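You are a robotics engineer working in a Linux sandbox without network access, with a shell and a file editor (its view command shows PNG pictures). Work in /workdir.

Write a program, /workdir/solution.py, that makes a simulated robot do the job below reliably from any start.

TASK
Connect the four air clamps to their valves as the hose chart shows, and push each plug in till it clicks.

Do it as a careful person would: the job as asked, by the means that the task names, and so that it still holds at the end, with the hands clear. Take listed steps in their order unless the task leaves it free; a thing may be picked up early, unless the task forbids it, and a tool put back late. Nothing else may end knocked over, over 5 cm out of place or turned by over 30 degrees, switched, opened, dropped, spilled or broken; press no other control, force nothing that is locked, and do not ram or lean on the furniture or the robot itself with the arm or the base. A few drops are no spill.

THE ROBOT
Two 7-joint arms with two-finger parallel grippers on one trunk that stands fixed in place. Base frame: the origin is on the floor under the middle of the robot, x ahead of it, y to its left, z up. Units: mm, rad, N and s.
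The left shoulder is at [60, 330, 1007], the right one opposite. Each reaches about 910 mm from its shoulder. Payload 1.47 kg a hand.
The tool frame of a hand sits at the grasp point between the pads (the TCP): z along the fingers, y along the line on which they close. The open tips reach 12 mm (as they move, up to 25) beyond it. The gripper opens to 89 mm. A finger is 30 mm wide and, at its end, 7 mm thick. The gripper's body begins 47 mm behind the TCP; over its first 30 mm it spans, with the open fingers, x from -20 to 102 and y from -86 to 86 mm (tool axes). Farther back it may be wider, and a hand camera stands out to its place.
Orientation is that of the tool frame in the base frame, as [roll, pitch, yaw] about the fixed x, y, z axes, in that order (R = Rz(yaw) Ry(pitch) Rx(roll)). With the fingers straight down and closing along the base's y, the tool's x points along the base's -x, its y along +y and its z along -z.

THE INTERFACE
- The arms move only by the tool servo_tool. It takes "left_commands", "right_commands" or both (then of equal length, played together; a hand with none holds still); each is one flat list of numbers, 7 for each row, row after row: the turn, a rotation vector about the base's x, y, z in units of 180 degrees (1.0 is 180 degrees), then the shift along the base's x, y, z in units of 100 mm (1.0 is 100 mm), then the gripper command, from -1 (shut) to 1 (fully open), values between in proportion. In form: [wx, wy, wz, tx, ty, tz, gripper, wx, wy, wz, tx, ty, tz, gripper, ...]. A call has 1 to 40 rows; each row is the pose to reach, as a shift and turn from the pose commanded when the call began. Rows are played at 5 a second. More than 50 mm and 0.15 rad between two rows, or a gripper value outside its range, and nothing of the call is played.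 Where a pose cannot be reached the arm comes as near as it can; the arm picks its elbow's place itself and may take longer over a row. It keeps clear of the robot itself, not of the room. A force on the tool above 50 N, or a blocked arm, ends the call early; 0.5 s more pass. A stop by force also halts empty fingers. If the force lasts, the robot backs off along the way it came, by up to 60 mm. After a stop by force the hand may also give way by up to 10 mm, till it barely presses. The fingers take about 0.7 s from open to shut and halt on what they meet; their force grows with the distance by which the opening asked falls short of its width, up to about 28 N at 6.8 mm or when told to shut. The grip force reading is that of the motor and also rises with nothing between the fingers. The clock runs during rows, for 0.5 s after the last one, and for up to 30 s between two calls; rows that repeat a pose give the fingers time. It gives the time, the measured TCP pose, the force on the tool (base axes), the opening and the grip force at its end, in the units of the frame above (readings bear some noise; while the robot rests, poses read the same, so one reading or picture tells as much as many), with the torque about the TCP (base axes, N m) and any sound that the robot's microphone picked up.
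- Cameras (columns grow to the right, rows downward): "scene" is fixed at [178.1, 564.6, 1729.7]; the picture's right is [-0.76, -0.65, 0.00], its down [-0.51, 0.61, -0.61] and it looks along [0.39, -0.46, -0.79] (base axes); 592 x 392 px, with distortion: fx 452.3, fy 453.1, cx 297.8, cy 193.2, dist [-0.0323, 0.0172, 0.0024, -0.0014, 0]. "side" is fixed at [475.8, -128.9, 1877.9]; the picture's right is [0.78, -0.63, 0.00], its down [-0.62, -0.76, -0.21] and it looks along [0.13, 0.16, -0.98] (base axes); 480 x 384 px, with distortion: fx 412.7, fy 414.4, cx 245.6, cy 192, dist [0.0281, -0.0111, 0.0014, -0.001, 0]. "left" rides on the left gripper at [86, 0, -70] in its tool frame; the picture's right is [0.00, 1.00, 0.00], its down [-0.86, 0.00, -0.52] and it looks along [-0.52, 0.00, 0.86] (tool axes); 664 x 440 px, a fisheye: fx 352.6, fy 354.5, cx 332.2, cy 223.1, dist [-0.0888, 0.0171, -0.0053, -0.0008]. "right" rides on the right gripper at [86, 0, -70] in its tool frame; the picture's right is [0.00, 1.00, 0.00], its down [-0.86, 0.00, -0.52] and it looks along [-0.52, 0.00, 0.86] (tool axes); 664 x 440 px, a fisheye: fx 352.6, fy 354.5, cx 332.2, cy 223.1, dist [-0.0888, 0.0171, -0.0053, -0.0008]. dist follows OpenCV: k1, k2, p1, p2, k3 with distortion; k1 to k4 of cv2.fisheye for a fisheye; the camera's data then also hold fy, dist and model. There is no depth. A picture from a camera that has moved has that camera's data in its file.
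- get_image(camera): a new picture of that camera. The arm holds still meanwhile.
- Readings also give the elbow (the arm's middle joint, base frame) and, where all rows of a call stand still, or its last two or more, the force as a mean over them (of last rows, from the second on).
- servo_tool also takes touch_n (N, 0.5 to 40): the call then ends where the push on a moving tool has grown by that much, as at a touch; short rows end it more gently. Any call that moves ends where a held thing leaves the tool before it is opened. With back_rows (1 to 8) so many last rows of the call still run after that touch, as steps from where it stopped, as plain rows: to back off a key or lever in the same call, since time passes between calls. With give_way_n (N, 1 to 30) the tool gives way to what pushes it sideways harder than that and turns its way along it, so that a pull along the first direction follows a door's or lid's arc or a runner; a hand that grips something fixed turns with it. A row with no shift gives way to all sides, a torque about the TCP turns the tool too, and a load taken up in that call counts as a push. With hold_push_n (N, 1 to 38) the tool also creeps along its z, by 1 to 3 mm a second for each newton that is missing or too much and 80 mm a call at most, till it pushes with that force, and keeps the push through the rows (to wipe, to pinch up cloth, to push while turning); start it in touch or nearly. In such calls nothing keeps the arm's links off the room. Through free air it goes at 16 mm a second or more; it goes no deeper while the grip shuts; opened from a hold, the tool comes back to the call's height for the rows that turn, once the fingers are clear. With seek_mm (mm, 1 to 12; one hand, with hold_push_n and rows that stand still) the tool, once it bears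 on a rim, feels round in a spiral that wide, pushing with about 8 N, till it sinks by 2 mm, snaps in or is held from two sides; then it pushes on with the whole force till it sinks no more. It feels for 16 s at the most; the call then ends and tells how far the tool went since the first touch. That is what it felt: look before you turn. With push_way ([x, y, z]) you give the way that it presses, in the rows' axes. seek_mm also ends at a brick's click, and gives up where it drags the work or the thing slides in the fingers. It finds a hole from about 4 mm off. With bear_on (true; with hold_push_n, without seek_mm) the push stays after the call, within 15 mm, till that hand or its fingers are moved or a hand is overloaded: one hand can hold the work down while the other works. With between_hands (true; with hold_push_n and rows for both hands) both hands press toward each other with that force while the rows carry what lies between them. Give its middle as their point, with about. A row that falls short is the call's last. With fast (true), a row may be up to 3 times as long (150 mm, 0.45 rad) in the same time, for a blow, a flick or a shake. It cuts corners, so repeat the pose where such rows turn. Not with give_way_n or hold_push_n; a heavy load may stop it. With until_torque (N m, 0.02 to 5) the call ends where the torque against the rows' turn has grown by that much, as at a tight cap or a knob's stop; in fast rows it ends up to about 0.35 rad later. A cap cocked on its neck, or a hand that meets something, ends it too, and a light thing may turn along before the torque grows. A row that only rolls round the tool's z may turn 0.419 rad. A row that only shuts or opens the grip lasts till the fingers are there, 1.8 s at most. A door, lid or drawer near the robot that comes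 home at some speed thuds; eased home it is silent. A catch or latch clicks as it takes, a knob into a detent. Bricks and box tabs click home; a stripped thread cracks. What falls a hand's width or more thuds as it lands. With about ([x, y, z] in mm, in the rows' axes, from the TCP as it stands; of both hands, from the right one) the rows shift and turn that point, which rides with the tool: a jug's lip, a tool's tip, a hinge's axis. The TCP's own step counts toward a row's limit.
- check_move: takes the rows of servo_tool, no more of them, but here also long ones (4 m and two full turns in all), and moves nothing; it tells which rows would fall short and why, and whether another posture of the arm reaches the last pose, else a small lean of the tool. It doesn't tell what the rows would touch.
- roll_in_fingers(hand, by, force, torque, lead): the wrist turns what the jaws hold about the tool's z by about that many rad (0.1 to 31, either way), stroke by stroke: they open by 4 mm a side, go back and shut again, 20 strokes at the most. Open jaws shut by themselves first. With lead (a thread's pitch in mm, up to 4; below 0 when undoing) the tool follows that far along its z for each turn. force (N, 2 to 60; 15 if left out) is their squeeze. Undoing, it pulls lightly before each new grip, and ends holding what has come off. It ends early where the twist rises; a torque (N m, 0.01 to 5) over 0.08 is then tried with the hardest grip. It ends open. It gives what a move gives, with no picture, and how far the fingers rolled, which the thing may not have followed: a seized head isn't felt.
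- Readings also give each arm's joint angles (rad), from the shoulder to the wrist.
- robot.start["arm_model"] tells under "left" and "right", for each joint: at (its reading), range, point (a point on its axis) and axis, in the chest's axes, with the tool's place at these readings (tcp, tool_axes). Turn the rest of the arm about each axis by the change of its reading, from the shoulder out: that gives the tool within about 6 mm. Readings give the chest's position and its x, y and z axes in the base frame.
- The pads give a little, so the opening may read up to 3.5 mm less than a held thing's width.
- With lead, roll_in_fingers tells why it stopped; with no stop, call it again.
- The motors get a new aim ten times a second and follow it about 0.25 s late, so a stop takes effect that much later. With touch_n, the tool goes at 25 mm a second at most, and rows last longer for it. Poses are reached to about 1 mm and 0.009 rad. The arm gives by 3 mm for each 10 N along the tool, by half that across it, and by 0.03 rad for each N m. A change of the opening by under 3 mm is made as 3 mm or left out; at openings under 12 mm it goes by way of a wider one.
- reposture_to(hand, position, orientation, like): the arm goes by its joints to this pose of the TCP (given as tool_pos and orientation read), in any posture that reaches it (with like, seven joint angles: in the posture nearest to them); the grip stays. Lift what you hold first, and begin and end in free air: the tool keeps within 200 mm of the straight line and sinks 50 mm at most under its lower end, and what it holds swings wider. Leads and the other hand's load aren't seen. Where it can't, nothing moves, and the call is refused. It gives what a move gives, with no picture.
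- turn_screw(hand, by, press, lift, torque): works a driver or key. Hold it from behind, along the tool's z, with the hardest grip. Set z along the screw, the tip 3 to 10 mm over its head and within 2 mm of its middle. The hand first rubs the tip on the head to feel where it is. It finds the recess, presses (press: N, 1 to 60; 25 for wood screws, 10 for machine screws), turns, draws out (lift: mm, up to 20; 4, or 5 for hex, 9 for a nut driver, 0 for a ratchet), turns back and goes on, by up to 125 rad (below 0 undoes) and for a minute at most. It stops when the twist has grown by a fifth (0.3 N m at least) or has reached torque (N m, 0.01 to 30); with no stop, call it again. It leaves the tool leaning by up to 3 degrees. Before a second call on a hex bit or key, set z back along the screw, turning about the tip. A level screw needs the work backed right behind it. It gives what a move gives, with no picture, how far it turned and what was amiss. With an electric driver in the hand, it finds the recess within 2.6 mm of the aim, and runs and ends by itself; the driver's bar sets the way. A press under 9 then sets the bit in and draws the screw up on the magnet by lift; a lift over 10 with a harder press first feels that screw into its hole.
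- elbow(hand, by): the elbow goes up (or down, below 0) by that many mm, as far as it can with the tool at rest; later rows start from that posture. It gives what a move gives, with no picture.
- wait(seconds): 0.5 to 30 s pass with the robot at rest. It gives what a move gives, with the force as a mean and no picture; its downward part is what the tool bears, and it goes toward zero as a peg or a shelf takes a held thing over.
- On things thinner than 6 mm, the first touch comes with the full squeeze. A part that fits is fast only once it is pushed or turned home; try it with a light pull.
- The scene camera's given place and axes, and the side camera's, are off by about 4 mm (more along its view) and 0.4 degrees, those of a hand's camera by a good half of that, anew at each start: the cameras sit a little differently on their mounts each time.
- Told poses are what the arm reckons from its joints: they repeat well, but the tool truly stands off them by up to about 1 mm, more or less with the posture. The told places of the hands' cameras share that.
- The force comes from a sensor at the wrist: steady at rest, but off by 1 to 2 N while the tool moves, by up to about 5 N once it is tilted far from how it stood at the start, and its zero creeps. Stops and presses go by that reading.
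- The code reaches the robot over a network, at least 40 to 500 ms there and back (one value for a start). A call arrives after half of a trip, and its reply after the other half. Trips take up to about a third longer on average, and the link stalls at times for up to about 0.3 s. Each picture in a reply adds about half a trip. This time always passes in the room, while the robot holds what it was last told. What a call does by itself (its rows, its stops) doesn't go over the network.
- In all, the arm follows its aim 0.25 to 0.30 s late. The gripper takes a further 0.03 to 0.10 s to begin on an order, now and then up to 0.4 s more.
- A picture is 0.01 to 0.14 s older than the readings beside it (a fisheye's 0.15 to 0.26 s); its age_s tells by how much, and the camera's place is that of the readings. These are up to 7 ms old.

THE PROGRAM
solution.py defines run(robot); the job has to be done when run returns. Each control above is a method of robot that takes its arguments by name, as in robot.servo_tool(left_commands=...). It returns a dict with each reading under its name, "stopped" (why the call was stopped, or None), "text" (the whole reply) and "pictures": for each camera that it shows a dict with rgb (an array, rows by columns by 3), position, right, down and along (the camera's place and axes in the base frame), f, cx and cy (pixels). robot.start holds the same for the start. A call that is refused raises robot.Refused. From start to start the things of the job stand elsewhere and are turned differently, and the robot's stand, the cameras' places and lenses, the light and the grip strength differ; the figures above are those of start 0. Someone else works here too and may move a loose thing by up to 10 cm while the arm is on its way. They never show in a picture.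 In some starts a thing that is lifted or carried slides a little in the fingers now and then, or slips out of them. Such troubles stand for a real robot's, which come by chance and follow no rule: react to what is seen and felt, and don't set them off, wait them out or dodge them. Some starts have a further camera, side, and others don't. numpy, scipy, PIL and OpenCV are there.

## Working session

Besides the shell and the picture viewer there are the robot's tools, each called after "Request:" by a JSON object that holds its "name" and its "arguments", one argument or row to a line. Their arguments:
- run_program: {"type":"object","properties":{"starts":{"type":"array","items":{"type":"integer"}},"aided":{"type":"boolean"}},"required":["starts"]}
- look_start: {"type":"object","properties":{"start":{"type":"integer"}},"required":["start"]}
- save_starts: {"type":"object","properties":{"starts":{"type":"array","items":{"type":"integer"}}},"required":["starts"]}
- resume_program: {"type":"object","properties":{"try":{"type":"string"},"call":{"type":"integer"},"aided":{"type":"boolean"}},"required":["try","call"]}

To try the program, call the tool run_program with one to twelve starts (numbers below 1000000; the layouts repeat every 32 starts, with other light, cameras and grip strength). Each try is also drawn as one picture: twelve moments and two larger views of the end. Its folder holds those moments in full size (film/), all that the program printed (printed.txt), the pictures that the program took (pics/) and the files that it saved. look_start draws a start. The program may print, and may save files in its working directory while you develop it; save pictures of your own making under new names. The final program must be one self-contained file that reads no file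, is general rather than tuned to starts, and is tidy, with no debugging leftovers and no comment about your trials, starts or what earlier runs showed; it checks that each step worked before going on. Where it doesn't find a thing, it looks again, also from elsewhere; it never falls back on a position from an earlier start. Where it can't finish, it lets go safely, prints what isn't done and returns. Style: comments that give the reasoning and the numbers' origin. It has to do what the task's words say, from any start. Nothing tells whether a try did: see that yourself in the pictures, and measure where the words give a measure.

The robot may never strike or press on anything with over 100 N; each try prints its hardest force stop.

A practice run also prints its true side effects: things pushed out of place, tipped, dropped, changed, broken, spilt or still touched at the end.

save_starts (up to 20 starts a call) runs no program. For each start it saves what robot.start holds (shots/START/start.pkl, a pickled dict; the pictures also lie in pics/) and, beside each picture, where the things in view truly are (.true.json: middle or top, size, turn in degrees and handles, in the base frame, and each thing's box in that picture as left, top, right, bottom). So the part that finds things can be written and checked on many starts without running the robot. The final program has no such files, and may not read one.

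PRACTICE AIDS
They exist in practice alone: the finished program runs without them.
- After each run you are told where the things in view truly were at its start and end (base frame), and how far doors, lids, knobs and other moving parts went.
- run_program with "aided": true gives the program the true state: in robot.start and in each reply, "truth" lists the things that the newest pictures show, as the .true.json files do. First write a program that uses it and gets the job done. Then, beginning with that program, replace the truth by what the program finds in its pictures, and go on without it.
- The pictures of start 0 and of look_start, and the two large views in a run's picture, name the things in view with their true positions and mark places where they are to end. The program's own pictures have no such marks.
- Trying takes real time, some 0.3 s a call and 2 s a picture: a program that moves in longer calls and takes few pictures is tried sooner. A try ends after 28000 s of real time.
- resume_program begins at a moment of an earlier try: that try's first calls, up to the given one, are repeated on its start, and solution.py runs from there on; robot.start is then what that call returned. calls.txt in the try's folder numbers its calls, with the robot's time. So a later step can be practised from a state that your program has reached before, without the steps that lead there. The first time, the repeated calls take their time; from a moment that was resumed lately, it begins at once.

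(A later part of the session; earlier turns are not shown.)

```bash
cd /workdir && cat src/d_chart.py src/e_arm.py src/f_room.py
```

```text
# ------------------------------------------------------------ the hose chart

# The chart, measured from pictures (mm, to the right and down from its lines' middle).
# In each row a blue and a yellow line join a valve's name to a clamp's.
LINE_HALF, ROW_PITCH, LINE_GAP = 75.5, 54.0, 18.0
VALVE_DIGIT, CLAMP_DIGIT = -92.0, 177.0
CLAMP_PRINT = 0.94          # the clamps' names are printed smaller by this much
ROW_DOWN = (np.arange(4) - 1.5) * ROW_PITCH
LINE_ENDS = np.array([(side * LINE_HALF, row + shift * LINE_GAP)
                      for shift in (-0.5, 0.5) for row in ROW_DOWN for side in (-1, 1)])


class Chart:
    """The chart's pose: x, y, z of its lines' middle, yaw, and how far it leans back."""

    def __init__(self, pose):
        self.centre = np.array(pose[:3])
        # Its own axes point to the right, down and into the board.
        self.axes = turn(UP * pose[3]) @ turn([0, pose[4], 0]) @ np.array([[0, 0, 1], [-1, 0, 0], [0, -1, 0]])

    def points(self, places):
        return self.centre + places @ self.axes[:, :2].T

    def distance(self, points):
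        """How far points are from the board (420 by 300 mm) and the stand behind it."""
        return box_distance((points - self.centre) @ self.axes, [-215, -155, -3], [215, 155, 100])

    def patch(self, view, middle, half, scale=1.0):
        places = scale * Grid((-half[0], half[0]), (-half[1], half[1]), 0, 0.5).points[..., :2]
        return view.sample(view.grey, self.points(places + middle))

    def read(self, view):
        """For each valve, the index of its clamp; None if the digits are not clear.

        The valves are listed as 1 to 4, so their digits serve as the patterns for the clamps'.
        """
        patterns = [self.patch(view, (VALVE_DIGIT, row), (9, 12), 1 / CLAMP_PRINT) for row in ROW_DOWN]
        digits = [self.patch(view, (CLAMP_DIGIT, row), (14, 17)) for row in ROW_DOWN]
        fits = np.array([[cv2.matchTemplate(digit, pattern, cv2.TM_CCOEFF_NORMED).max() for pattern in patterns]
                         for digit in digits])
        clamps = fits.argmax(1).tolist()
        return clamps if len(set(clamps)) == 4 and fits.max(1).min() > 0.8 else None


def line_ends(view, guess):
    """Pixels of the ends of the chart's eight lines, in the order of LINE_ENDS, or None."""
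    places = Grid((-480, 480), (-220, 220), 0, 1.5).points[..., :2]
    tint = warmth(view.sample(view.rgb, guess.points(places)))
    # Taking off the surroundings' tint leaves what is narrow and coloured, in any light.
    tint -= cv2.medianBlur(np.uint8(127 * tint + 128), 31) / 127 - 128 / 127
    strokes = []
    for sign in (-1, 1):
        _, labels, stats, _ = cv2.connectedComponentsWithStats(np.uint8(sign * tint > 0.15))
        strokes.append([])
        for label in np.flatnonzero(stats[1:, cv2.CC_STAT_AREA] > 80) + 1:
            spots = places[labels == label]
            sizes, ways = np.linalg.eigh(np.cov(spots.T))
            if sizes[1] > 100 * sizes[0] and abs(ways[0, 1]) > 0.9:
                half = np.sqrt(3 * sizes[1]) * ways[:, 1] * np.sign(ways[0, 1])
                strokes[-1].append(spots.mean(0) + [-half, half])
    for blue in strokes[0]:
        length = np.linalg.norm(blue[1] - blue[0])
        stacks = [sorted((s for s in kind if np.abs(s - blue)[:, 0].max() < 0.3 * length), key=lambda s: s[0, 1])
                  for kind in strokes]
        if [len(stack) for stack in stacks] == [4, 4]:
            return view.project(guess.points(np.reshape(stacks, (-1, 2))))
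    return None


def find_chart(view, plate):
    """The chart as one picture shows it, or None."""
    # Any plane behind the plate keeps straight lines straight, so a rough guess will do.
    guess = np.r_[plate.centre + [300, 0, 60], 0, 0.5]
    ends = line_ends(view, Chart(guess))
    if ends is None:
        return None
    fit = least_squares(lambda pose: (view.project(Chart(pose).points(LINE_ENDS)) - ends).ravel(), guess,
                        loss="soft_l1", x_scale=[1, 1, 1, 0.01, 0.01])
    return Chart(fit.x) if np.median(np.abs(fit.fun)) < 1.5 else None


# ------------------------------------------------------------------ the arms

FULL_OPENING = 89.0
FINGER_TIP = 24.7           # the nearly shut fingers' ends lie this far beyond the TCP
FINGER_HALF = 15.0          # half a finger's width
WRIST = 247.0               # the wrist lies this far behind the TCP
WRIST_REACH = 685.0         # and works well up to this far from the shoulder
CAMERA_AT = np.array([86.0, 0.0, -70.0])
CAMERA_TILT = 0.543         # the camera looks this far (rad) from the tool's z toward its -x
ELBOW_UP = np.array([0.6, 0.6, -0.3, 1.6, 0.0, 1.0, 0.0])   # the posture that all others are sought near
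# Balls (x, y, z, radius in tool axes) that cover the hand behind its fingers, and the camera.
HAND_BALLS = np.array([(0, -28, -30, 18), (0, 28, -30, 18), (0, -50, -60, 20), (0, 50, -60, 20), (0, 0, -60, 20),
                       (8, 0, -85, 30), (0, -28, -105, 35), (0, 28, -105, 35), (0, 0, -150, 42),
                       (-38, 0, -92, 22), (-38, 0, -104, 20),
                       (0, 0, -200, 44), (0, 0, -250, 50), (94, 0, -83, 22), (62, 0, -115, 14)], float)


class Setback(Exception):
    """A step did not work out; the job goes on from a fresh look."""


def aimed(eye, target, top):
    """The tool pose that puts the camera at eye, with the picture's top toward top."""
    axes = frame(target - eye, top) @ turn([0, CAMERA_TILT, 0])
    return eye - axes @ CAMERA_AT, axes


class Arm:
    """One arm: its kinematics, its last readings and its moves."""

    def __init__(self, robot, name):
        self.robot, self.name, self.side = robot, name, 1 if name == "left" else -1
        start = robot.start
        model, chest = start["arm_model"][name], np.array(start["chest axes"], float).T
        self.rest, self.limits = np.array(model["at"]), np.array(model["range"])
        self.pivots = np.array(model["point"]) @ chest.T + start["chest position"]
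        self.spindles = np.array([unit(chest @ a) for a in model["axis"]])
        self.crosses = np.array([np.cross(np.eye(3), a) for a in self.spindles])
        self.rest_pos = chest @ model["tcp"] + start["chest position"]
        self.rest_axes = Rotation.from_matrix(chest @ np.array(model["tool_axes"]).T).as_matrix()
        self.opening = FULL_OPENING
        self.mount, self.gains = np.zeros(6), None
        self.plate = None
        self.sounds = ""
        self.note(start)

    def note(self, reply):
        self.pos = np.array(reply[self.name + "_tool_pos"], float)
        self.axes = Rotation.from_euler("xyz", reply[self.name + "_orientation"]).as_matrix()
        self.force = np.array(reply[self.name + "_force"], float)
        self.joints = np.array(reply[self.name + "_joint angles"], float)
        self.width, self.stopped = reply[self.name + "_width"], reply["stopped"]
        self.sounds += str(reply.get("heard") or "")

    def heard(self, sound):
        """Whether a sound was heard since it was last forgotten."""
        return sound in self.sounds

    def forget(self, sound):
        self.sounds = self.sounds.replace(sound, "")

    def forward(self, joints):
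        """The tool's position and axes, and each joint's point and axis."""
        change = (joints - self.rest)[:, None, None]
        turns = np.eye(3) + np.sin(change) * self.crosses + (1 - np.cos(change)) * self.crosses @ self.crosses
        axes, shift, pivots, spindles = np.eye(3), np.zeros(3), np.zeros((7, 3)), np.zeros((7, 3))
        for i in range(7):
            pivots[i], spindles[i] = axes @ self.pivots[i] + shift, axes @ self.spindles[i]
            axes = axes @ turns[i]
            shift = pivots[i] - axes @ self.pivots[i]
        return axes @ self.rest_pos + shift, axes @ self.rest_axes, pivots, spindles

    def span(self, pos, axes):
        return np.linalg.norm(pos - WRIST * axes[:, 2] - self.pivots[0])

    def solve(self, pos, axes, near=None):
        """Joint angles for a pose, or None: the elbow-up ones, or those next to near."""
        if self.span(pos, axes) > WRIST_REACH + 35:
            return None
        low, high = self.limits[:, 0] + 0.08, self.limits[:, 1] - 0.08
        low[3] = 0.55       # the elbow stays bent: stretched out, the arm cannot steer its tool
        joints = (ELBOW_UP if near is None else near).copy()
        for count in range(50):
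            here, here_axes, pivots, spindles = self.forward(joints)
            error = np.r_[(pos - here) / 300, turn_between(here_axes, axes)]
            if np.abs(error).max() < 2e-3 and (near is not None or count > 10):
                joints[6] = wrap(joints[6]) if near is None else joints[6]
                return joints if low[6] < joints[6] < high[6] else None
            jacobian = np.vstack([np.cross(spindles, here - pivots).T / 300, spindles.T])
            for _ in range(2):
                inverse = jacobian.T @ np.linalg.inv(jacobian @ jacobian.T + 1e-3 * np.eye(6))
                step = inverse @ error
                if near is None and count < 30:
                    step += 0.3 * (np.eye(7) - inverse @ jacobian)[:, :6] @ (ELBOW_UP - joints)[:6]
                stuck = np.r_[(((joints <= low) & (step < 0)) | ((joints >= high) & (step > 0)))[:6], False]
                if not stuck.any():
                    break
                jacobian[:, stuck] = 0
            joints += step / max(1, np.abs(step).max() / 0.4)
            joints[:6] = np.clip(joints, low, high)[:6]
        return None

    def drawn_in(self, pose):
        """A pose, moved level toward the shoulder as far as the arm's reach needs."""
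        pos, axes = pose
        arm = pos - WRIST * axes[:, 2] - self.pivots[0]
        excess = np.hypot(*arm[:2]) - np.sqrt(WRIST_REACH ** 2 - arm[2] ** 2)
        return pos - max(excess, 0) * heading(azimuth(arm)), axes

    def balls(self, joints):
        """Centres and radii of balls that cover the hand, the wrist and the forearm."""
        pos, axes, pivots, _ = self.forward(joints)
        forearm = np.linspace(pivots[3], pivots[5], 5)
        return np.r_[pos + HAND_BALLS[:, :3] @ axes.T, forearm], np.r_[HAND_BALLS[:, 3], [60] * 5]

    def send(self, rows, **options):
        """Plays rows of (turn, shift) from the pose last commanded."""
        grip = float(np.clip(2 * self.opening / FULL_OPENING - 1, -1, 1))
        numbers = [float(v) for spin, shift in rows for v in (*spin / np.pi, *shift / 100, grip)]
        try:
            self.note(self.robot.servo_tool(**{self.name + "_commands": numbers}, **options))
        except self.robot.Refused as refusal:
            raise Setback(f"the {self.name} arm was refused a move ({refusal})")

    def follow(self, poses, step=40.0, rest=0, **options):
        """Goes through poses in straight lines, in rows of at most step mm and 0.13 rad.

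        The last row is repeated rest times, for the arm to settle.
        """
        waypoints, (pos, axes) = [], (self.pos, self.axes)
        for next_pos, next_axes in poses:
            spin = turn_between(axes, next_axes)
            count = int(max(np.linalg.norm(next_pos - pos) / step, np.linalg.norm(spin) / 0.13)) + 1
            waypoints += [(pos + (next_pos - pos) * k / count, turn(spin * k / count) @ axes)
                          for k in range(1, count + 1)]
            pos, axes = next_pos, next_axes
        waypoints += waypoints[-1:] * rest
        for first in range(0, len(waypoints), 40):
            self.send([(turn_between(self.axes, a), p - self.pos) for p, a in waypoints[first:first + 40]], **options)
            if self.stopped:
                break

    def travel(self, *poses, step=40.0, rest=0):
        """Follows poses through free air and makes sure of having arrived."""
        self.follow(poses, step, rest)
        pos, axes = poses[-1]
        # Rows count from the pose commanded, which lay off the true one if the hand began under load.
        if not self.stopped and 4 < np.linalg.norm(pos - self.pos) < 25 and np.linalg.norm(self.force) < 5:
            self.follow(poses[-1:], step, rest)
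        if self.stopped or np.linalg.norm(pos - self.pos) > 8 or np.linalg.norm(turn_between(self.axes, axes)) > 0.1:
            raise Setback(f"the {self.name} arm fell short of a pose ({self.stopped})")

    def swing(self, joints):
        """Goes to a posture by the joints."""
        pos, axes, _, _ = self.forward(joints)
        try:
            self.note(self.robot.reposture_to(
                hand=self.name, position=pos.tolist(), like=joints.tolist(),
                orientation=Rotation.from_matrix(axes).as_euler("xyz").tolist()))
        except self.robot.Refused:
            # Rows through the same postures do as well, only more slowly.
            self.travel(*[self.forward(step)[:2] for step in np.linspace(self.joints, joints, 13)[1:]])
        if self.stopped:
            raise Setback(f"the {self.name} arm was stopped ({self.stopped})")

    def set_opening(self, opening):
        self.opening = opening
        if abs(self.width - opening) > 1:
            self.send([(np.zeros(3), np.zeros(3))] * 2)

    def look(self):
        # A picture is up to 0.26 s old, so the hand has to stand still before it.
        self.note(self.robot.wait(seconds=0.5))
        picture = self.robot.get_image(camera=self.name)["pictures"][self.name]
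        if self.gains is None:
            self.gains = white_balance(picture)
        return View(picture, self.mount, self.gains)


# ------------------------------------------------------------ keeping clear

class Room:
    """What the arms have to keep clear of: bench, plate, standing plugs and chart."""

    def __init__(self):
        self.plate = None
        self.chart = None
        self.bench = BENCH_GUESS
        self.filled = set()

    def distances(self, points):
        """How far points are from the plate (base, blocks and collars), its standing plugs and the chart."""
        local = self.plate.local(points)
        gaps = [box_distance(local, [-140, -170, -60], [75, 170, 15 - PORT_HEIGHT]),
                box_distance(local, [-125, -156, -60], [72, 156, -12]),
                box_distance(np.c_[np.abs(local[:, 0]), local[:, 1:]], [35, -146, -60], [52, 146, 0])]
        for port in self.filled:
            mouth = self.plate.mouth(port)
            gaps.append(box_distance(points, mouth - [7, 7, 0], mouth + [7, 7, 40]))
        if self.chart is not None:
            gaps.append(self.chart.distance(points))
        return np.min(gaps, 0)

    def clearance(self, arm, joints):
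        """The gap (mm) between an arm, its fingers left out, and the nearest thing."""
        centres, radii = arm.balls(joints)
        if self.plate is None:
            # Before anything is known, allow for things 120 mm tall on the bench.
            return (centres[:, 2] - BENCH_GUESS - 120 - radii).min()
        return (np.minimum(self.distances(centres), centres[:, 2] - self.plate.bench) - radii).min()

    def fingers_fit(self, pose, opening):
        """Whether fingers that are so far open stay off everything but the bench."""
        # The fingers swing as they open, which draws their ends back to 12 mm beyond the TCP.
        end = np.interp(opening, (0, FULL_OPENING), (FINGER_TIP, 12))
        outside = opening / 2 + 7
        points = lattice(np.linspace(-FINGER_HALF, FINGER_HALF, 3), (-outside, outside), end - np.arange(0, 50, 15))
        return self.distances(pose[0] + points @ pose[1].T).min() > 4

    def posture(self, arm, pose, gap=8, near=None):
        """Joint angles for a pose at which the arm is clear by gap, or None."""
        joints = arm.solve(*pose, near)
        return joints if joints is not None and self.clearance(arm, joints) >= gap else None

    def track(self, arm, joints, poses, gap=8):
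        """The posture after going through poses without a change of branch, or None."""
        for pose in poses:
            joints = None if joints is None else self.posture(arm, pose, gap, joints)
        return joints

    def swing_is_clear(self, arm, start, end):
        """Whether a move by the joints keeps well over the bench and the hoses' arches."""
        floor = self.bench + 130
        for joints in np.linspace(start, end, 14)[1:-1]:
            pos, axes, _, _ = arm.forward(joints)
            tip = pos + FINGER_TIP * axes[:, 2]
            if tip[2] < floor or self.clearance(arm, joints) < 35:
                return False
            if self.chart is not None and self.chart.distance(tip[None])[0] < 50:
                return False
        return True
```

```bash
cd /workdir && cat src/g_plan.py
```

```text
# ------------------------------------------------------------------ planning

GRASP_AT = 12.0             # the fingers' corner goes to the middle of the hexagon
GRASP_OPENING = 20.0        # 3.5 mm to spare on either side of the hexagon's corners
CORNER_GAP = 0.5            # that corner over the bench when the fingers shut
HOME_DEPTH = 10.5           # a clicked plug's tip under the port's mouth
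CROSSWISE = np.radians(86)  # the greatest slant at which the hand clears the plate at a clamp
# Ways to take a plug, best first: the slant between it and the fingers, and the skew
# by which the shutting fingers turn it on the bench.
PLAIN, SKEWED, STRAINED, AWKWARD = ([(np.radians(slant), np.radians(way * skew)) for slant, skew in ways
                                     for way in ((1, -1) if skew else (1,))] for ways in (
    ((35, 0), (30, 0), (40, 0), (35, 10), (40, 10), (45, 0)),
    ((35, 20), (40, 20), (50, 0), (86, 0)),
    ((35, 30), (40, 30), (45, 20)),
    ((35, 40), (40, 40), (45, 30), (45, 40), (55, 0), (55, 20))))
# Where the camera stands off an upright plug, for the right arm. By choice it
# faces the robot: the fingers then shut along the row, and the arm reaches farthest.
FRONTS = np.radians([175, 185, 167, 160, 193, 145, 222, 130, 232])
# A hose that is laid out ends about this far (mm) from its first port, curled this much (rad) toward the robot.
LANDING, CURL = 188.0, 0.56
# Nearer to the robot than the plate's clamps (mm from its middle), a hanging plug could swing over the bench's edge.
HANG_LIMIT = -115.0
UPRIGHT = np.pi / 2
# Ways to tow a hose. LOW draws one end over the bench. HUNG lifts it all by one end, off whatever it lies on.
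# FOLDED lifts it by its middle: two straight strands come untwisted and have no hook to take another hose along.
LOW, HUNG, FOLDED = range(3)


def holding(way, front, slant):
    """Tool axes that hold a plug pointing along way, the camera on its front side."""
    return frame(np.cos(slant) * way - np.sin(slant) * front, np.sin(slant) * way + np.cos(slant) * front)


def corner_pose(point, axes):
    """The tool pose that puts the fingers' lowest corner at a point."""
    x = FINGER_HALF * np.clip(-50 * axes[2, 0], -1, 1)
    return point - axes @ [x, 0, FINGER_TIP], axes


def shifted(pose, shift):
    return pose[0] + shift, pose[1]


class Grasp:
    """How a lying plug is taken.

    By choice low from behind, by the fingers' corner: the fingers then stand only slant off the
    plug's axis, and the hand goes down between the other plugs once the plug is upright.
    Where the arm cannot get behind a plug, it is taken crosswise from above. The hand
    then lies level at the port, so the camera has to be on the hose's side.
    Fingers that come down askew turn the plug as they shut: found is the plug before that, plug after.
    """

    def __init__(self, found, floor, slant, skew=0.0):
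        self.found, self.slant, self.skew, self.crosswise = found, slant, skew, slant == CROSSWISE
        self.plug = plug = found.turned(skew, GRASP_AT)
        # The hexagon's ends, 12 mm from the corner, stand out sideways by the skew.
        self.opening = GRASP_OPENING + 24 * np.sin(abs(skew))
        axes = holding(plug.way, plug.top, slant)
        # The fingers have to stay over the port's collar, which their sloping end passes 9.6 mm from the corner.
        corner = plug.at(min(PLUG_TIP - HOME_DEPTH - min(9.6 * np.tan(slant), 2 * FINGER_HALF + 2), GRASP_AT))
        lowest = corner[2] + min(0, 2 * FINGER_HALF * axes[2, 0])
        corner = corner - plug.top * (lowest - floor - CORNER_GAP) / plug.top[2]
        self.pose = corner - axes @ [-FINGER_HALF, 0, FINGER_TIP], self.axes(plug.way, plug.top)
        self.hover = ((plug.at(5) + 75 * UP, frame(-UP, -plug.way)) if self.crosswise
                      else shifted(self.pose, 55 * UP - 30 * plug.way))
        self.looks = [shifted(self.hover, aside * found.side + 10 * UP) for aside in (30, -30)]
        # The plug's tip, its direction and the side that lay uppermost, in tool axes.
        self.tip, self.way, self.front = np.array([plug.at(PLUG_TIP) - self.pose[0], plug.way, plug.top]) @ self.pose[1]

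    def has_room(self, bench):
        """Whether the bench is bare where fingers that are opened wide for a skew come down."""
        corners = self.plug.at(GRASP_AT, np.array([-1, 1]) * (self.opening / 2 + 4))
        return abs(self.skew) < 0.3 or bench.grid.sample(bench.room, corners).min() > 3

    def axes(self, way, front):
        return holding(way, front, self.slant) * ([-1, -1, 1] if self.crosswise else 1)

    def tip_pose(self, point, axes):
        return point - axes @ self.tip, axes

    def upright(self, point, front):
        return self.tip_pose(point, self.axes(-UP, heading(front)))

    def carry(self, stations):
        """Poses that take the plug through stations of (its tip's place, pitch, yaw)."""
        keys = np.array([np.r_[point, pitch, yaw] for point, pitch, yaw in stations])
        steps = [keys[0]]
        for last, key in zip(keys, keys[1:]):
            count = int(max(np.linalg.norm((key - last)[:3]) / 80, np.linalg.norm((key - last)[3:]) / 0.4)) + 1
            steps += list(np.linspace(last, key, count + 1)[1:])
        axes = [turn(UP * yaw) @ turn(self.plug.side * (pitch - self.plug.tilt)) @ self.pose[1] for *_, pitch, yaw in steps]
        return [self.tip_pose(step[:3], a) for step, a in zip(steps, axes)]


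class Errand:
    """Where a plug has to go.

    A hose's first plug has a direction outward from its port in which the rest
    of the hose is to be laid; its second has the anchor, the first one's port.
    """

    def __init__(self, arm, port, anchor=None, outward=None):
        self.arm, self.port, self.mouth, self.outward = arm, port, arm.plate.mouth(port), outward
        self.anchor = None if anchor is None else arm.plate.mouth(anchor)

    def fronts(self):
        """Where the camera may stand off the upright plug, best first."""
        fronts = -self.arm.side * FRONTS
        if self.outward is None:
            return fronts
        # A hose stays where it is laid if its plug ends up turned to suit; else its twist swings it round.
        return sorted(fronts, key=lambda front: abs(wrap(front - self.outward - self.arm.side * np.radians(98))))

    def hang(self):
        """Where the first plug is held for the whole hose to hang clear of the bench."""
        return self.mouth + 300 * heading(self.outward) + 240 * UP

    def route(self, grasp, yaw, standing=None):
        """Poses from the bench, or from the mouth that the plug is standing in, to just over the port.

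        Turns are made with the fingers straight down, where they cost the least reach.
        Standing plugs reach 35 mm over the mouths, and their hoses about 90 mm.
        """
        tip, steep = grasp.plug.at(PLUG_TIP), UPRIGHT - grasp.slant
        stations = [(tip + 25 * UP, grasp.plug.tilt, 0)]
        if self.anchor is None:
            # A hose remembers its fold: carried low, it flips its other plug onto the plate.
            # So it is hung up, that plug is set down, and the hose is drawn straight toward the port.
            way, inward = heading(self.outward), yaw + wrap(self.outward + np.pi - grasp.plug.angle - yaw)
            if standing is None:
                stations += [((tip + self.hang()) / 2 + 105 * UP, 0.4, inward / 2)]
            else:
                stations = [(standing + 25 * UP, UPRIGHT, 0), (standing + 220 * UP, steep, 0)]
            stations += [(self.hang() + 40 * grasp.crosswise * UP, steep, inward), (self.mouth + 220 * way + 140 * UP, UPRIGHT, inward),
                         (self.mouth + 30 * way + 95 * UP, UPRIGHT, yaw)]
        else:
            # An arc over the anchor leaves the hose no slack to snag with.
            stations += [(0.7 * tip + 0.3 * self.anchor + 140 * UP, steep, 0.15 * yaw),
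                         (self.anchor + 180 * UP, steep, 0.9 * yaw), (self.mouth + 105 * UP, UPRIGHT, yaw)]
        poses = grasp.carry(stations + [(self.mouth + 55 * UP, UPRIGHT, yaw), (self.mouth + 22 * UP, UPRIGHT, yaw)])
        return poses[:1] + [self.arm.drawn_in(pose) for pose in poses[1:-1]] + poses[-1:]


# A way to lay a hose out: the first plug's errand, where the second will land, and how crowded that is (0 to 60).
Lane = collections.namedtuple("Lane", "errand spot crowding")


class Planner:
    """Finds grasps and routes that one arm can follow."""

    def __init__(self, arm, room):
        self.arm, self.room, self.plate = arm, room, arm.plate

    def lying(self, point, angle):
        return Plug(None, np.r_[point[:2], self.plate.bench + PLUG_AXIS], angle, 0)

    def reaches(self, poses, gap=4):
        return self.room.track(self.arm, self.room.posture(self.arm, poses[0], gap), poses[1:], gap) is not None

    def takes(self, grasp, onward=()):
        """Whether the arm can make a grasp, with reach to spare for a closer look's corrections, and go on."""
        return (self.arm.span(*grasp.pose) < WRIST_REACH + 22 and self.room.fingers_fit(grasp.pose, grasp.opening)
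                and all(self.room.fingers_fit(self.arm.drawn_in(look), FULL_OPENING) for look in grasp.looks)
                and self.reaches([self.arm.drawn_in(grasp.hover), grasp.pose, *onward]))

    def grasp(self, plug, errand, ways=PLAIN + SKEWED + STRAINED):
        """A grasp and a turn about the vertical that bring a plug to its port, or None."""
        for way in ways:
            grasp = Grasp(plug, self.plate.bench, *way)
            if not self.takes(grasp):
                continue
            for front in errand.fronts():
                down = grasp.upright(errand.mouth - HOME_DEPTH * UP, front)
                if not self.reaches([down]):
                    continue
                short = wrap(front - grasp.plug.angle)
                for yaw in (short, short - 2 * np.pi * np.sign(short)):
                    if abs(yaw) < 5.3 and self.takes(grasp, errand.route(grasp, yaw) + [down]):
                        return grasp, yaw
        return None

    def unplugging(self, port, errand):
        """A grasp of a standing plug, its pose, and the route and turn that lay its hose out anew; or None."""
        mouth = self.plate.mouth(port)
        for slant, front, goal in itertools.product(np.radians([35, 30, 40, 50]), -self.arm.side * FRONTS, errand.fronts()[:3]):
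            grasp = Grasp(self.lying(mouth, front), self.plate.bench, slant)
            pose = grasp.upright(mouth - HOME_DEPTH * UP, front)
            route = errand.route(grasp, goal - front, mouth)
            if self.reaches([pose] + route + [grasp.upright(errand.mouth - HOME_DEPTH * UP, goal)]):
                return grasp, pose, route, goal - front
        return None

    def lanes(self, bench, link, own):
        """Directions from a link's outer port to lay its hose in, the roomiest first.

        The hose's own plugs, and what can be traced from them, are no obstacles.
        """
        room = bench.room_without(own)
        mouth, second = self.plate.mouth(link[0]), Errand(self.arm, link[1], link[0])
        options = []
        for angle in self.arm.side * np.radians(np.arange(45, 116, 5)):
            # The hose leaves the hand on the side away from the robot, and lands 0.06 rad off that way.
            errand = Errand(self.arm, link[0], outward=angle + 0.06 * self.arm.side)
            spot = self.lying(mouth + LANDING * heading(angle), angle + CURL * self.arm.side)
            gaps = bench.grid.sample(room, np.r_[spot.at(np.arange(-60, 46, 15.0)),
                                                 spot.neck + np.outer([30, 60, 90], heading(angle))])
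            crowding = 60 - np.minimum(gaps, 45).mean() - 0.5 * min(gaps.min(), 30)
            # Laid toward the robot, a hose tends to swing on to the bench's edge.
            crowding += 10 * abs(abs(angle) - 1.45) + 50 * max(0, abs(angle) - 1.8)
            if self.plate.local(errand.hang())[0] > HANG_LIMIT:
                options.append((crowding, angle, errand, spot))
        for crowding, angle, errand, spot in sorted(options):
            hanging = (errand.hang() + 30 * UP, frame(-UP, -heading(angle)))
            if self.reaches([hanging]) and self.grasp(spot, second):
                yield Lane(errand, spot, crowding)

    def staging_spots(self, bench, plug, own, errand, angles, way):
        """A few bare places beside the plate from which a loose hose's plug can be brought to its port.

        At an angle of 0 degrees the plug points away from the robot, at 90 toward the plate.
        """
        side, options = self.arm.side, []
        # A folded hose leaves its old place whole, and needs a strip as long and as wide as its fold.
        rooms, length, width = (bench.room_without(own), 175, 16) if way == FOLDED else (bench.room, 45, 0)
        for x, y, angle in itertools.product(range(-120, 140, 20), range(200, 440, 20), angles):
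            spot = self.lying(self.plate.centre + [x, side * y, 0], -side * np.radians(angle))
            room = bench.grid.sample(rooms, spot.at(np.arange(45, -length, -21))).min() - width
            # The hose's loop, 180 mm behind the plug, has to stay on the bench, which reaches as far as the plate.
            if room > 12 and self.plate.local(spot.at(-180))[0] > -140:
                options.append((max(0, 40 - room) / 5 + np.linalg.norm(spot.neck - plug.neck) / 200
                                + abs(angle - 70) / 60 + abs(wrap(spot.angle - plug.angle)) / 2, len(options), spot))
        spots = []
        for _, _, spot in sorted(options):
            # A margin of 25 mm and 15 degrees, since a towed plug does not land exactly.
            beyond = Grasp(self.lying(spot.neck + [25, 0, 0], spot.angle - side * 0.25), self.plate.bench,
                           CROSSWISE if np.cos(spot.angle) < -0.1 else PLAIN[1][0])
            if (all(spot.distance(other) > 35 for other in spots)
                    and self.reaches([beyond.pose]) and self.grasp(spot, errand)):
                spots.append(spot)
                if len(spots) == 4:
                    break
        return spots

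    def towing(self, grip, lead, spot, yaw, way):
        """Poses that lay a plug on a spot, the fingers being lead mm behind its neck; or None.

        The plug is lifted, set down on its tip, and laid by drawing the hose back.
        """
        start, axes = grip
        end = spot.at(-lead) + (3 - PLUG_AXIS) * UP
        lift = (max(lead, 30) + 45) * UP
        over = end + (lead + 25) * spot.way + lift
        # Each key is a place of the fingers' corner and the share of the turn that is made by then.
        keys = {LOW: [(start + lift, 0), (over, 1)],
                HUNG: [(start + lift, 0), (start + 300 * UP, 0.5), (end - 100 * spot.way + 300 * UP, 1), (over, 1)],
                FOLDED: [(start + 25 * UP, 0), (start + 290 * UP, 0), (over + 60 * UP, 1), (over, 1)]}[way]
        keys = np.array([np.r_[point, share] for point, share in keys + [(end + 15 * spot.way + 6 * UP, 1)]])
        steps = np.concatenate([np.linspace(a, b, 6, endpoint=False) for a, b in zip(keys, keys[1:])] + [keys[-1:]])
        poses = [corner_pose(step[:3], turn(UP * yaw * step[3]) @ axes) for step in steps]
        if way != LOW:
            poses[1:18] = [self.arm.drawn_in(pose) for pose in poses[1:18]]
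            if self.plate.local(poses[12][0])[0] < HANG_LIMIT:
                return None
        poses.append(corner_pose(end, poses[-1][1]))
        return poses if self.reaches([corner_pose(*grip)] + poses, 6) else None

    def holds(self, bench, plug, way):
        """Ways to hold a plug's hose, or else the plug itself, best first: lead, point, heading and tool axes."""
        course = bench.course(plug)
        # A twisted hose, which is what gets hung up, crosses itself close behind its boots: that would be two strands.
        costs = ({index: 0.5 * abs(index - 34.5) for index in range(31, 39)} if way == FOLDED
                 else {index: 0.3 * index + 10 * (way == HUNG and index < 10) for index in range(4, 17)})
        places = [(cost, PLUG_BOOT + HOSE_STEP * index, course[index], azimuth(course[index - 1] - course[index + 1]),
                   (0, -25, 25, -50, 50)) for index, cost in costs.items()]
        if way != FOLDED:
            places.append((6, -GRASP_AT, plug.at(GRASP_AT)[:2], plug.angle, (0,)))
        things = np.maximum(np.maximum(*bench.colour.values()), bench.steel)
        options = []
        for cost, lead, point, angle, skews in places:
            cost += 20 * max(bench.spots(things, np.r_[point, angle], lattice(range(-14, 15, 2), (side,)))
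                             for side in (-17, -14, -11, -8, 8, 11, 14, 17))
            options += [(cost + abs(skew) / 30 + abs(slant - 80) / 40, lead, *point, angle + np.radians(skew), slant, flip)
                        for skew, slant, flip in itertools.product(skews, (90, 70, 110, 55, 42), (0, np.pi))]
        tried = set()
        for _, lead, x, y, angle, slant, flip in sorted(options):
            point, axes = np.array([x, y, self.plate.bench + CORNER_GAP]), holding(heading(angle + flip), UP, np.radians(slant))
            # Holds that differ by less than 20 mm and 0.3 rad would fare alike.
            key = (lead // 20, round(angle / 0.3), slant, flip)
            if key not in tried and self.room.fingers_fit(corner_pose(point, axes), GRASP_OPENING):
                tried.add(key)
                # At its middle, a folded hose runs square to its plugs.
                yield lead, point, angle + (way == FOLDED) * bench.fold(plug) * np.pi / 2, axes

    def tow(self, bench, plug, spots, way):
        """A pose to take hold in, the poses that lay a plug on one of the spots, and whether the plug is held; or None."""
        for lead, point, angle, axes in self.holds(bench, plug, way) if spots else []:
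            take = corner_pose(point, axes)
            for spot in spots if self.reaches([shifted(take, 60 * UP), take], 6) else []:
                poses = self.towing((point, axes), lead, spot, wrap(spot.angle - angle), way)
                if poses:
                    return take, poses, lead < 0
        return None
```

```bash
cd /workdir && cat src/h_hand.py
```

```text
# ------------------------------------------------------------------ handling

# Places (toward the camera, sideways) at which a port's hole is felt for. The camera
# cannot see how a held plug lies toward or away from it, so that way comes first.
FEELING = ((0, 0), (4, 0), (-4, 0), (8, 0), (-8, 0), (0, 0), (0, 4), (0, -4), (12, 0), (-12, 0), (0, 8), (0, -8))
SAFE_HEIGHT = 190.0         # finger tips over the bench between steps: over the hoses' arches


class Hand(Arm):
    """An arm that gets about the room, looks, and handles plugs."""

    def __init__(self, robot, name, room):
        super().__init__(robot, name)
        self.room = room

    def lack(self, pose):
        """How far a pose's finger tips are under the safe height."""
        return self.room.bench + SAFE_HEIGHT - (pose[0] + FINGER_TIP * pose[1][:, 2])[2]

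    def overhead(self, pose):
        """Poses at the safe height over a pose, drawn in more and more for the sake of reach."""
        inward = heading(azimuth(self.pivots[0] - pose[0]))
        return [shifted(pose, max(0, self.lack(pose)) * UP + back * inward) for back in (0, 30, 60, 100)]

    def rise(self):
        if self.lack((self.pos, self.axes)) > 10:
            poses = self.overhead((self.pos, self.axes))
            self.travel(next((p for p in poses if self.room.track(self, self.joints, [p], 0) is not None), poses[-1]))

    def go(self, pose):
        """Brings the empty hand to a pose from above."""
        self.rise()
        postures = (self.room.posture(self, p) for p in self.overhead(pose))
        above = next((joints for joints in postures if joints is not None), None)
        if above is None:
            raise Setback(f"the {self.name} arm cannot reach a pose")
        if not self.room.swing_is_clear(self, self.joints, above):
            # Drawn in and up, the hand can turn as it likes.
            for joints in (self.joints, above):
                self.swing(np.r_[joints[0], 0.0, -0.3, 1.5, 0.0, 1.3, joints[6]])
        self.swing(above)
        self.travel(pose)

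    def park(self):
        self.go((np.array([380.0, 520.0 * self.side, 1080.0]), frame(-UP, [0, -self.side, 0])))

    def look_from(self, eye, target, top):
        """A picture from eye; the hand rolls a little where the wrist needs that."""
        eye, target = np.array(eye, float), np.array(target, float)
        poses = [aimed(eye, target, turn(unit(eye - target) * roll) @ top)
                 for roll in (0, 0.25, -0.25, 0.5, -0.5, 0.8, -0.8)]
        self.go(next((p for p in poses if self.room.posture(self, p) is not None), poses[0]))
        return self.look()

    def port_views(self, middle):
        """Three close pictures of the ports, from places well apart."""
        s = self.side
        near = np.array([middle[0], s * max(s * middle[1], 40), middle[2]])
        self.opening = FULL_OPENING
        return [self.look_from(near + eye, middle, top) for eye, top in (
            ([-110, 30 * s, 235], [-1, -0.5 * s, 0]), ([-30, 70 * s, 260], [0, -s, 0]), ([10, 0, 260], [1, 0, 0]))]

    def find_plate(self):
        """Finds the ports, and this hand's camera error, from four different views."""
        s = self.side
        for y in (50, -150, 250, 0):
            view = self.look_from([500, s * max(y + 30, 0), BENCH_GUESS + 340], [660, s * y, BENCH_GUESS], [-1, 0, 0])
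            pose = search_plate(view)
            if pose is None:
                continue
            plate, mount, agreeing = fit_plate([view] + self.port_views(pose[:3]), pose)
            # Of the 64 holes, the fingers and glare hide only a few.
            if agreeing >= 44:
                # Each arm keeps its own plate, which takes up that arm's own errors.
                self.plate, self.mount = plate, mount
                self.room.plate, self.room.bench = plate, plate.bench
                return
        raise Setback("the plate with the ports was not found")

    def read_chart(self):
        """Finds the chart behind the plate; returns each valve's clamp."""
        centre = self.plate.centre
        for eye, aside in (([-130, 60, 260], 0), ([-60, -60, 240], -120), ([-60, 160, 240], 160), ([-200, 100, 300], 0)):
            view = self.look_from(centre + np.multiply(eye, [1, self.side, 1]), centre + [330, aside * self.side, 130], -UP)
            chart = find_chart(view, self.plate)
            clamps = chart and chart.read(view)
            if clamps:
                self.room.chart = chart
                return clamps
        raise Setback("the hose chart could not be read")

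    def survey(self, shift):
        """Maps this arm's side of the bench from two pictures taken from one point."""
        centre, s = self.plate.centre, self.side
        below = np.array([centre[0] + 20, centre[1] + 280 * s, self.plate.bench])
        eye = below + 340 * UP + np.multiply(shift, [1, s, 1])
        poses = [aimed(eye, below + [0, s * y, 0], np.array([0, -s, 0])) for y in (170, -50)]
        self.go(poses[0])
        self.set_opening(FULL_OPENING)
        views = [self.look()]
        self.travel(poses[1])
        views.append(self.look())
        return Map(views, self.plate, (centre[0] - 220, centre[0] + 300), sorted([centre[1], centre[1] + 620 * s]))

    # On the bench

    def touch_down(self, pose, opening=GRASP_OPENING):
        """Sets the open fingers' corner on the bench, whose height is known to 1 mm."""
        self.set_opening(opening)
        self.travel(shifted(pose, 25 * UP), shifted(pose, 10 * UP), rest=1)
        self.travel(shifted(pose, -1.5 * UP), step=3)

    def tow(self, take, poses, by_plug):
        self.set_opening(GRASP_OPENING)
        self.go(shifted(take, 60 * UP))
        self.touch_down(take)
        (self.shut_on_plug if by_plug else self.shut_on_hose)()
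        self.travel(*poses, step=20)
        self.set_opening(GRASP_OPENING)

    def shut_on_hose(self):
        self.set_opening(0)
        # The hose is 4 mm thick, and the pads give by 1 mm.
        if not 1 < self.width < 5.5:
            raise Setback(f"the fingers shut to {self.width} mm, which is not one hose")

    def shut_on_plug(self):
        self.set_opening(0)
        # The hexagon is 11 mm over its flats and 12.7 mm over its corners.
        if not 10.2 < self.width < 13.6:
            raise Setback(f"the fingers shut to {self.width} mm, which is not the plug alone")

    def inspect(self, grasp):
        """The plug as two close looks show it: their parallax tells how high its neck is."""
        (x, y, _), plug = grasp.found.neck, grasp.found
        sightings, slopes = [], []
        for move, look in zip((self.go, self.travel), grasp.looks):
            move(self.drawn_in(look))
            close = Map([self.look()], self.plate, (x - 70, x + 70), (y - 70, y + 70), 0.5)
            seen = [p for p in close.plugs(0.2) if p.colour == plug.colour and p.distance(plug) < 14]
            if not seen:
                raise Setback("the plug is no longer there")
            sightings.append(seen[0])
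            slopes.append((close.eye - seen[0].neck) / (close.eye - seen[0].neck)[2])
        spread = slopes[0] - slopes[1]
        # The 1.5 mm taken off are the measure's noise; most plugs lie flat.
        height = np.clip((sightings[1].neck - sightings[0].neck) @ spread / (spread @ spread + 0.01), 0, 20)
        height = min(height, max(0, 2 * (height - 1.5)))
        # A lifted plug rests on its hexagon's front edge, and from 18 degrees on, on its nipple.
        tilt = np.interp(height, [0, 7, 12.7, 20], np.radians([0, 18, 30, 45]))
        neck = (sightings[0].neck + sightings[1].neck + height * (slopes[0] + slopes[1])) / 2
        return Plug(plug.colour, neck, azimuth(sightings[0].way + sightings[1].way), plug.score, tilt)

    def pick(self, grasp):
        """Takes a plug after a close look at it; returns the grasp as it was made."""
        made = Grasp(self.inspect(grasp), self.plate.bench, grasp.slant, grasp.skew)
        self.touch_down(made.pose, made.opening)
        self.shut_on_plug()
        return made

    def slide(self, grasp, colour):
        """How much farther out than reckoned the camera sees the plug's boot; None if that is hidden."""
        view = self.look()
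        along = np.arange(-26, 32, 0.25)
        spots = (grasp.tip + 4.5 * grasp.front + np.multiply.outer(along - PLUG_TIP, grasp.way)[:, None]
                 + np.multiply.outer([-11, 11, -2.7, 0, 2.7], [0, 1, 0]))
        tint = warmth(view.sample(view.rgb, self.pos + spots @ self.axes.T)) * (1 if colour == "yellow" else -1)
        paint = ramp(tint, 0.2, 0.45)
        # The other colour, or this one on the fingers as well, is a hose that passes in front.
        shown = (1 - paint[:, :2].max(1)) * (1 - ramp(-tint[:, 2:], 0.3, 0.5).max(1))
        # The boot is 9 mm of paint before 15 mm of steel; its face looks 0.7 mm farther out than it is.
        fits = np.correlate((paint[:, 2:].mean(1) - 0.5) * shown, np.r_[np.full(36, 1 / 36), np.full(60, -1 / 60)], "valid")
        face = fits.argmax() + 36
        return along[face] - 0.7 if fits.max() > 0.45 and shown[face - 8:face + 12].mean() > 0.7 else None

    def sight(self, grasp, colour):
        """Corrects where the plug's tip is taken to be; tells whether the camera could see that."""
        slide = self.slide(grasp, colour)
        grasp.tip = grasp.tip + (slide or 0) * grasp.way
        return slide is not None

    # At the port

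    def depth(self, grasp, mouth):
        return mouth[2] - (self.pos + self.axes @ grasp.tip)[2]

    def lean(self, by, load):
        """Presses down by that many mm more (about 1 N each) and yields to the side load.

        The arm gives mostly in its shoulder. Turning the aim about the shoulder
        makes up for just that, where aiming straight down would bend the plug.
        """
        lever = self.pos - self.pivots[0]
        spin = unit(np.cross(UP, lever)) * by / np.hypot(*lever[:2])
        shift = np.cross(spin, lever) + 0.1 * load * [1, 1, 0]
        count = int(abs(by) / 2.5) + 1
        self.send([(spin * k / count, shift * k / count) for k in range(1, count + 1)])

    def ease(self, rest):
        """Takes the load off the hand, so that it doesn't jump when it opens."""
        for _ in range(4):
            load = self.force - rest
            if abs(load[2]) < 2.5 and np.linalg.norm(load) < 4.5:
                break
            self.lean(-0.8 * load[2], load)

    def stir(self, grasp, mouth, front):
        """Circles the nipple just over the port, to push off a hose that sags onto it.

        Such a hose would be pinched under the hexagon. 11 mm out, it drops between the collars.
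        """
        axes = np.array([heading(front), heading(front + np.pi / 2)])
        standing = np.reshape([self.plate.mouth(port) for port in self.room.filled], (-1, 3))
        path = [mouth + 8 * UP, mouth + 1.5 * UP]
        for angle in front + np.arange(10) * np.pi / 4:
            for radius in (11, 8, 5, 0):
                point = mouth + radius * heading(angle) + 1.5 * UP
                # The fingers, as far up as a standing plug reaches, cover this box.
                if (box_distance((standing - point) @ axes.T, [-8, -14], [45, 14]).min(initial=9) > 8
                        and self.room.posture(self, grasp.upright(point, front), 2, self.joints) is not None):
                    break
            path.append(point)
        self.travel(*[grasp.upright(point, front) for point in path + [mouth + 1.5 * UP]], step=6)

    def seat(self, grasp, aim, front):
        """Sets the nipple down at the aim with 11 N; returns the force at rest, and its way since the first touch."""
        self.travel(grasp.upright(aim + 4 * UP, front))
        self.travel(grasp.upright(aim + 3 * UP, front), rest=2)
        rest, touched = self.force, None
        for _ in range(16):
            load, depth = self.force - rest, self.depth(grasp, aim)
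            # From 6 mm down, it is the hexagon that meets the collar.
            if touched is None and load[2] > 1.5 and depth < 6:
                touched = self.pos
            if load[2] > 11 or depth > HOME_DEPTH:
                break
            if touched is None:
                self.send([(np.zeros(3), -2 * UP)])
            else:
                self.lean(3, load)
        return rest, np.zeros(3) if touched is None else self.pos - touched

    def push(self, grasp, mouth, rest):
        """Leans on the plug; tells whether it clicked and then bore a firm push, as it does right down.

        The click takes about 20 N. A hand that gets deeper than the plug can go is slipping on it.
        """
        firm = False
        for _ in range(16):
            load = self.force - rest
            if self.depth(grasp, mouth) > HOME_DEPTH + 1:
                break
            firm = self.heard("snap") and load[2] > 22
            if firm or load[2] > 30:
                break
            self.lean(4 if load[2] < 16 else 2.5, load)
        self.ease(rest)
        return firm

    def regrip(self, grasp, mouth):
        """Takes the standing plug anew, deeper between the pads, where they hold 30 N rather than 18."""
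        axes = self.axes
        self.set_opening(19)
        # This point of the fingers goes this high over the mouth, which leaves them 8 mm to the collar.
        point, height = (([-FINGER_HALF, 0, FINGER_TIP - 12], 8) if grasp.crosswise
                         else ([-3, 0, FINGER_TIP], max(13, 9 + 5 * np.tan(grasp.slant))))
        self.travel((mouth + height * UP - axes @ point, axes), step=8, rest=2)
        rest = self.force
        self.shut_on_plug()
        # A plug that is seated but not home stands about 5.5 mm deep.
        grasp.tip = (mouth - 5.5 * UP - self.pos) @ self.axes
        return rest

    @staticmethod
    def doorway(pose, front):
        """Poses that lead the open fingers off a standing plug, away from its hose."""
        return [shifted(pose, 25 * heading(front) + 25 * UP), shifted(pose, 50 * heading(front) + 90 * UP)]

    def stands_in(self, grasp, port, sunk):
        """Whether a plug that has not clicked is in the hole, so that it can be let go.

        One that is caught on the hole's edge has sunk by up to 2.3 mm, and is seen less than 3 mm deep.
        One that is seen right down without a click went down beside the port.
        """
        if self.sight(grasp, port[2]):
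            return 3 < self.depth(grasp, self.plate.mouth(port)) < HOME_DEPTH - 1.2
        return sunk > 2.3

    def press_home(self, grasp, port, rest, sunk):
        """Pushes in a plug that has sunk so far into its port; tells whether it clicked."""
        mouth = self.plate.mouth(port)
        self.forget("snap")
        self.push(grasp, mouth, rest)
        # In the first hold the fingers can meet the collar just after the click, so the last push is from a new one.
        for _ in range(3):
            if not self.heard("snap") and not self.stands_in(grasp, port, sunk):
                break
            if self.push(grasp, mouth, self.regrip(grasp, mouth)):
                break
        return self.heard("snap")

    def plug_in(self, grasp, front, port):
        """Feels for the port under the held plug and pushes the plug home."""
        mouth = self.plate.mouth(port)
        aims = [mouth + ahead * heading(front) + aside * heading(front + np.pi / 2) for ahead, aside in FEELING]
        pushes, seated = 0, True
        for _ in FEELING:
            if self.width < 8:
                raise Setback("the plug slipped out of the fingers")
            if seated:
                self.sight(grasp, port[2])
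                self.stir(grasp, mouth, front)
            aim = aims.pop(0)
            rest, way = self.seat(grasp, aim, front)
            # The nipple stays put on the collar, sinks by 2 to 5 mm in the hole, and by 7 to 9 off the collar's edge.
            seated = 1.6 < -way[2] < 6
            if seated and self.press_home(grasp, port, rest, -way[2]):
                return
            if not seated:
                self.ease(rest)
            if -way[2] >= 6 and np.hypot(*way[:2]) > 1:
                # The edge has pushed it straight away from the hole, which lies 8.5 mm from there.
                aims.insert(0, aim - 8.5 * heading(azimuth(way)))
            self.travel((self.pos + (self.depth(grasp, mouth) + (20 if seated else 7)) * UP, self.axes), step=6)
            pushes += seated
            if pushes == 3:
                break
        raise Setback("the plug did not go in")

    def insert(self, grasp, route, front, port):
        """Carries the held plug along the route, pushes it home and lets go."""
        try:
            self.travel(*route, step=30)
            self.plug_in(grasp, front, port)
        except Setback:
            # Rather than dropped where it is, the plug is taken back the way it came.
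            if self.width > 8:
                nearest = np.argmin([np.linalg.norm(pos - self.pos) for pos, _ in route])
                self.follow(route[nearest::-1], 30)
            raise
        self.room.filled.add(port)
        self.set_opening(22)
        self.travel(*self.doorway((self.pos, self.axes), front), step=20)
        if grasp.crosswise:
            # A level hand has its elbow out, and from there a move by the joints would dip to the plate.
            self.travel(self.drawn_in((self.pos + 60 * UP, frame(-UP, -heading(front)))))

    def unplug(self, pose, front, port):
        doorway = self.doorway(pose, front)
        self.set_opening(24)
        self.go(doorway[1])
        self.travel(doorway[0], pose, step=12)
        self.shut_on_plug()
        self.travel(shifted(pose, 35 * UP), step=5)
        if self.width < 8:
            raise Setback("the fingers slipped off a standing plug")
        self.room.filled.discard(port)
        self.forget("pop")
```

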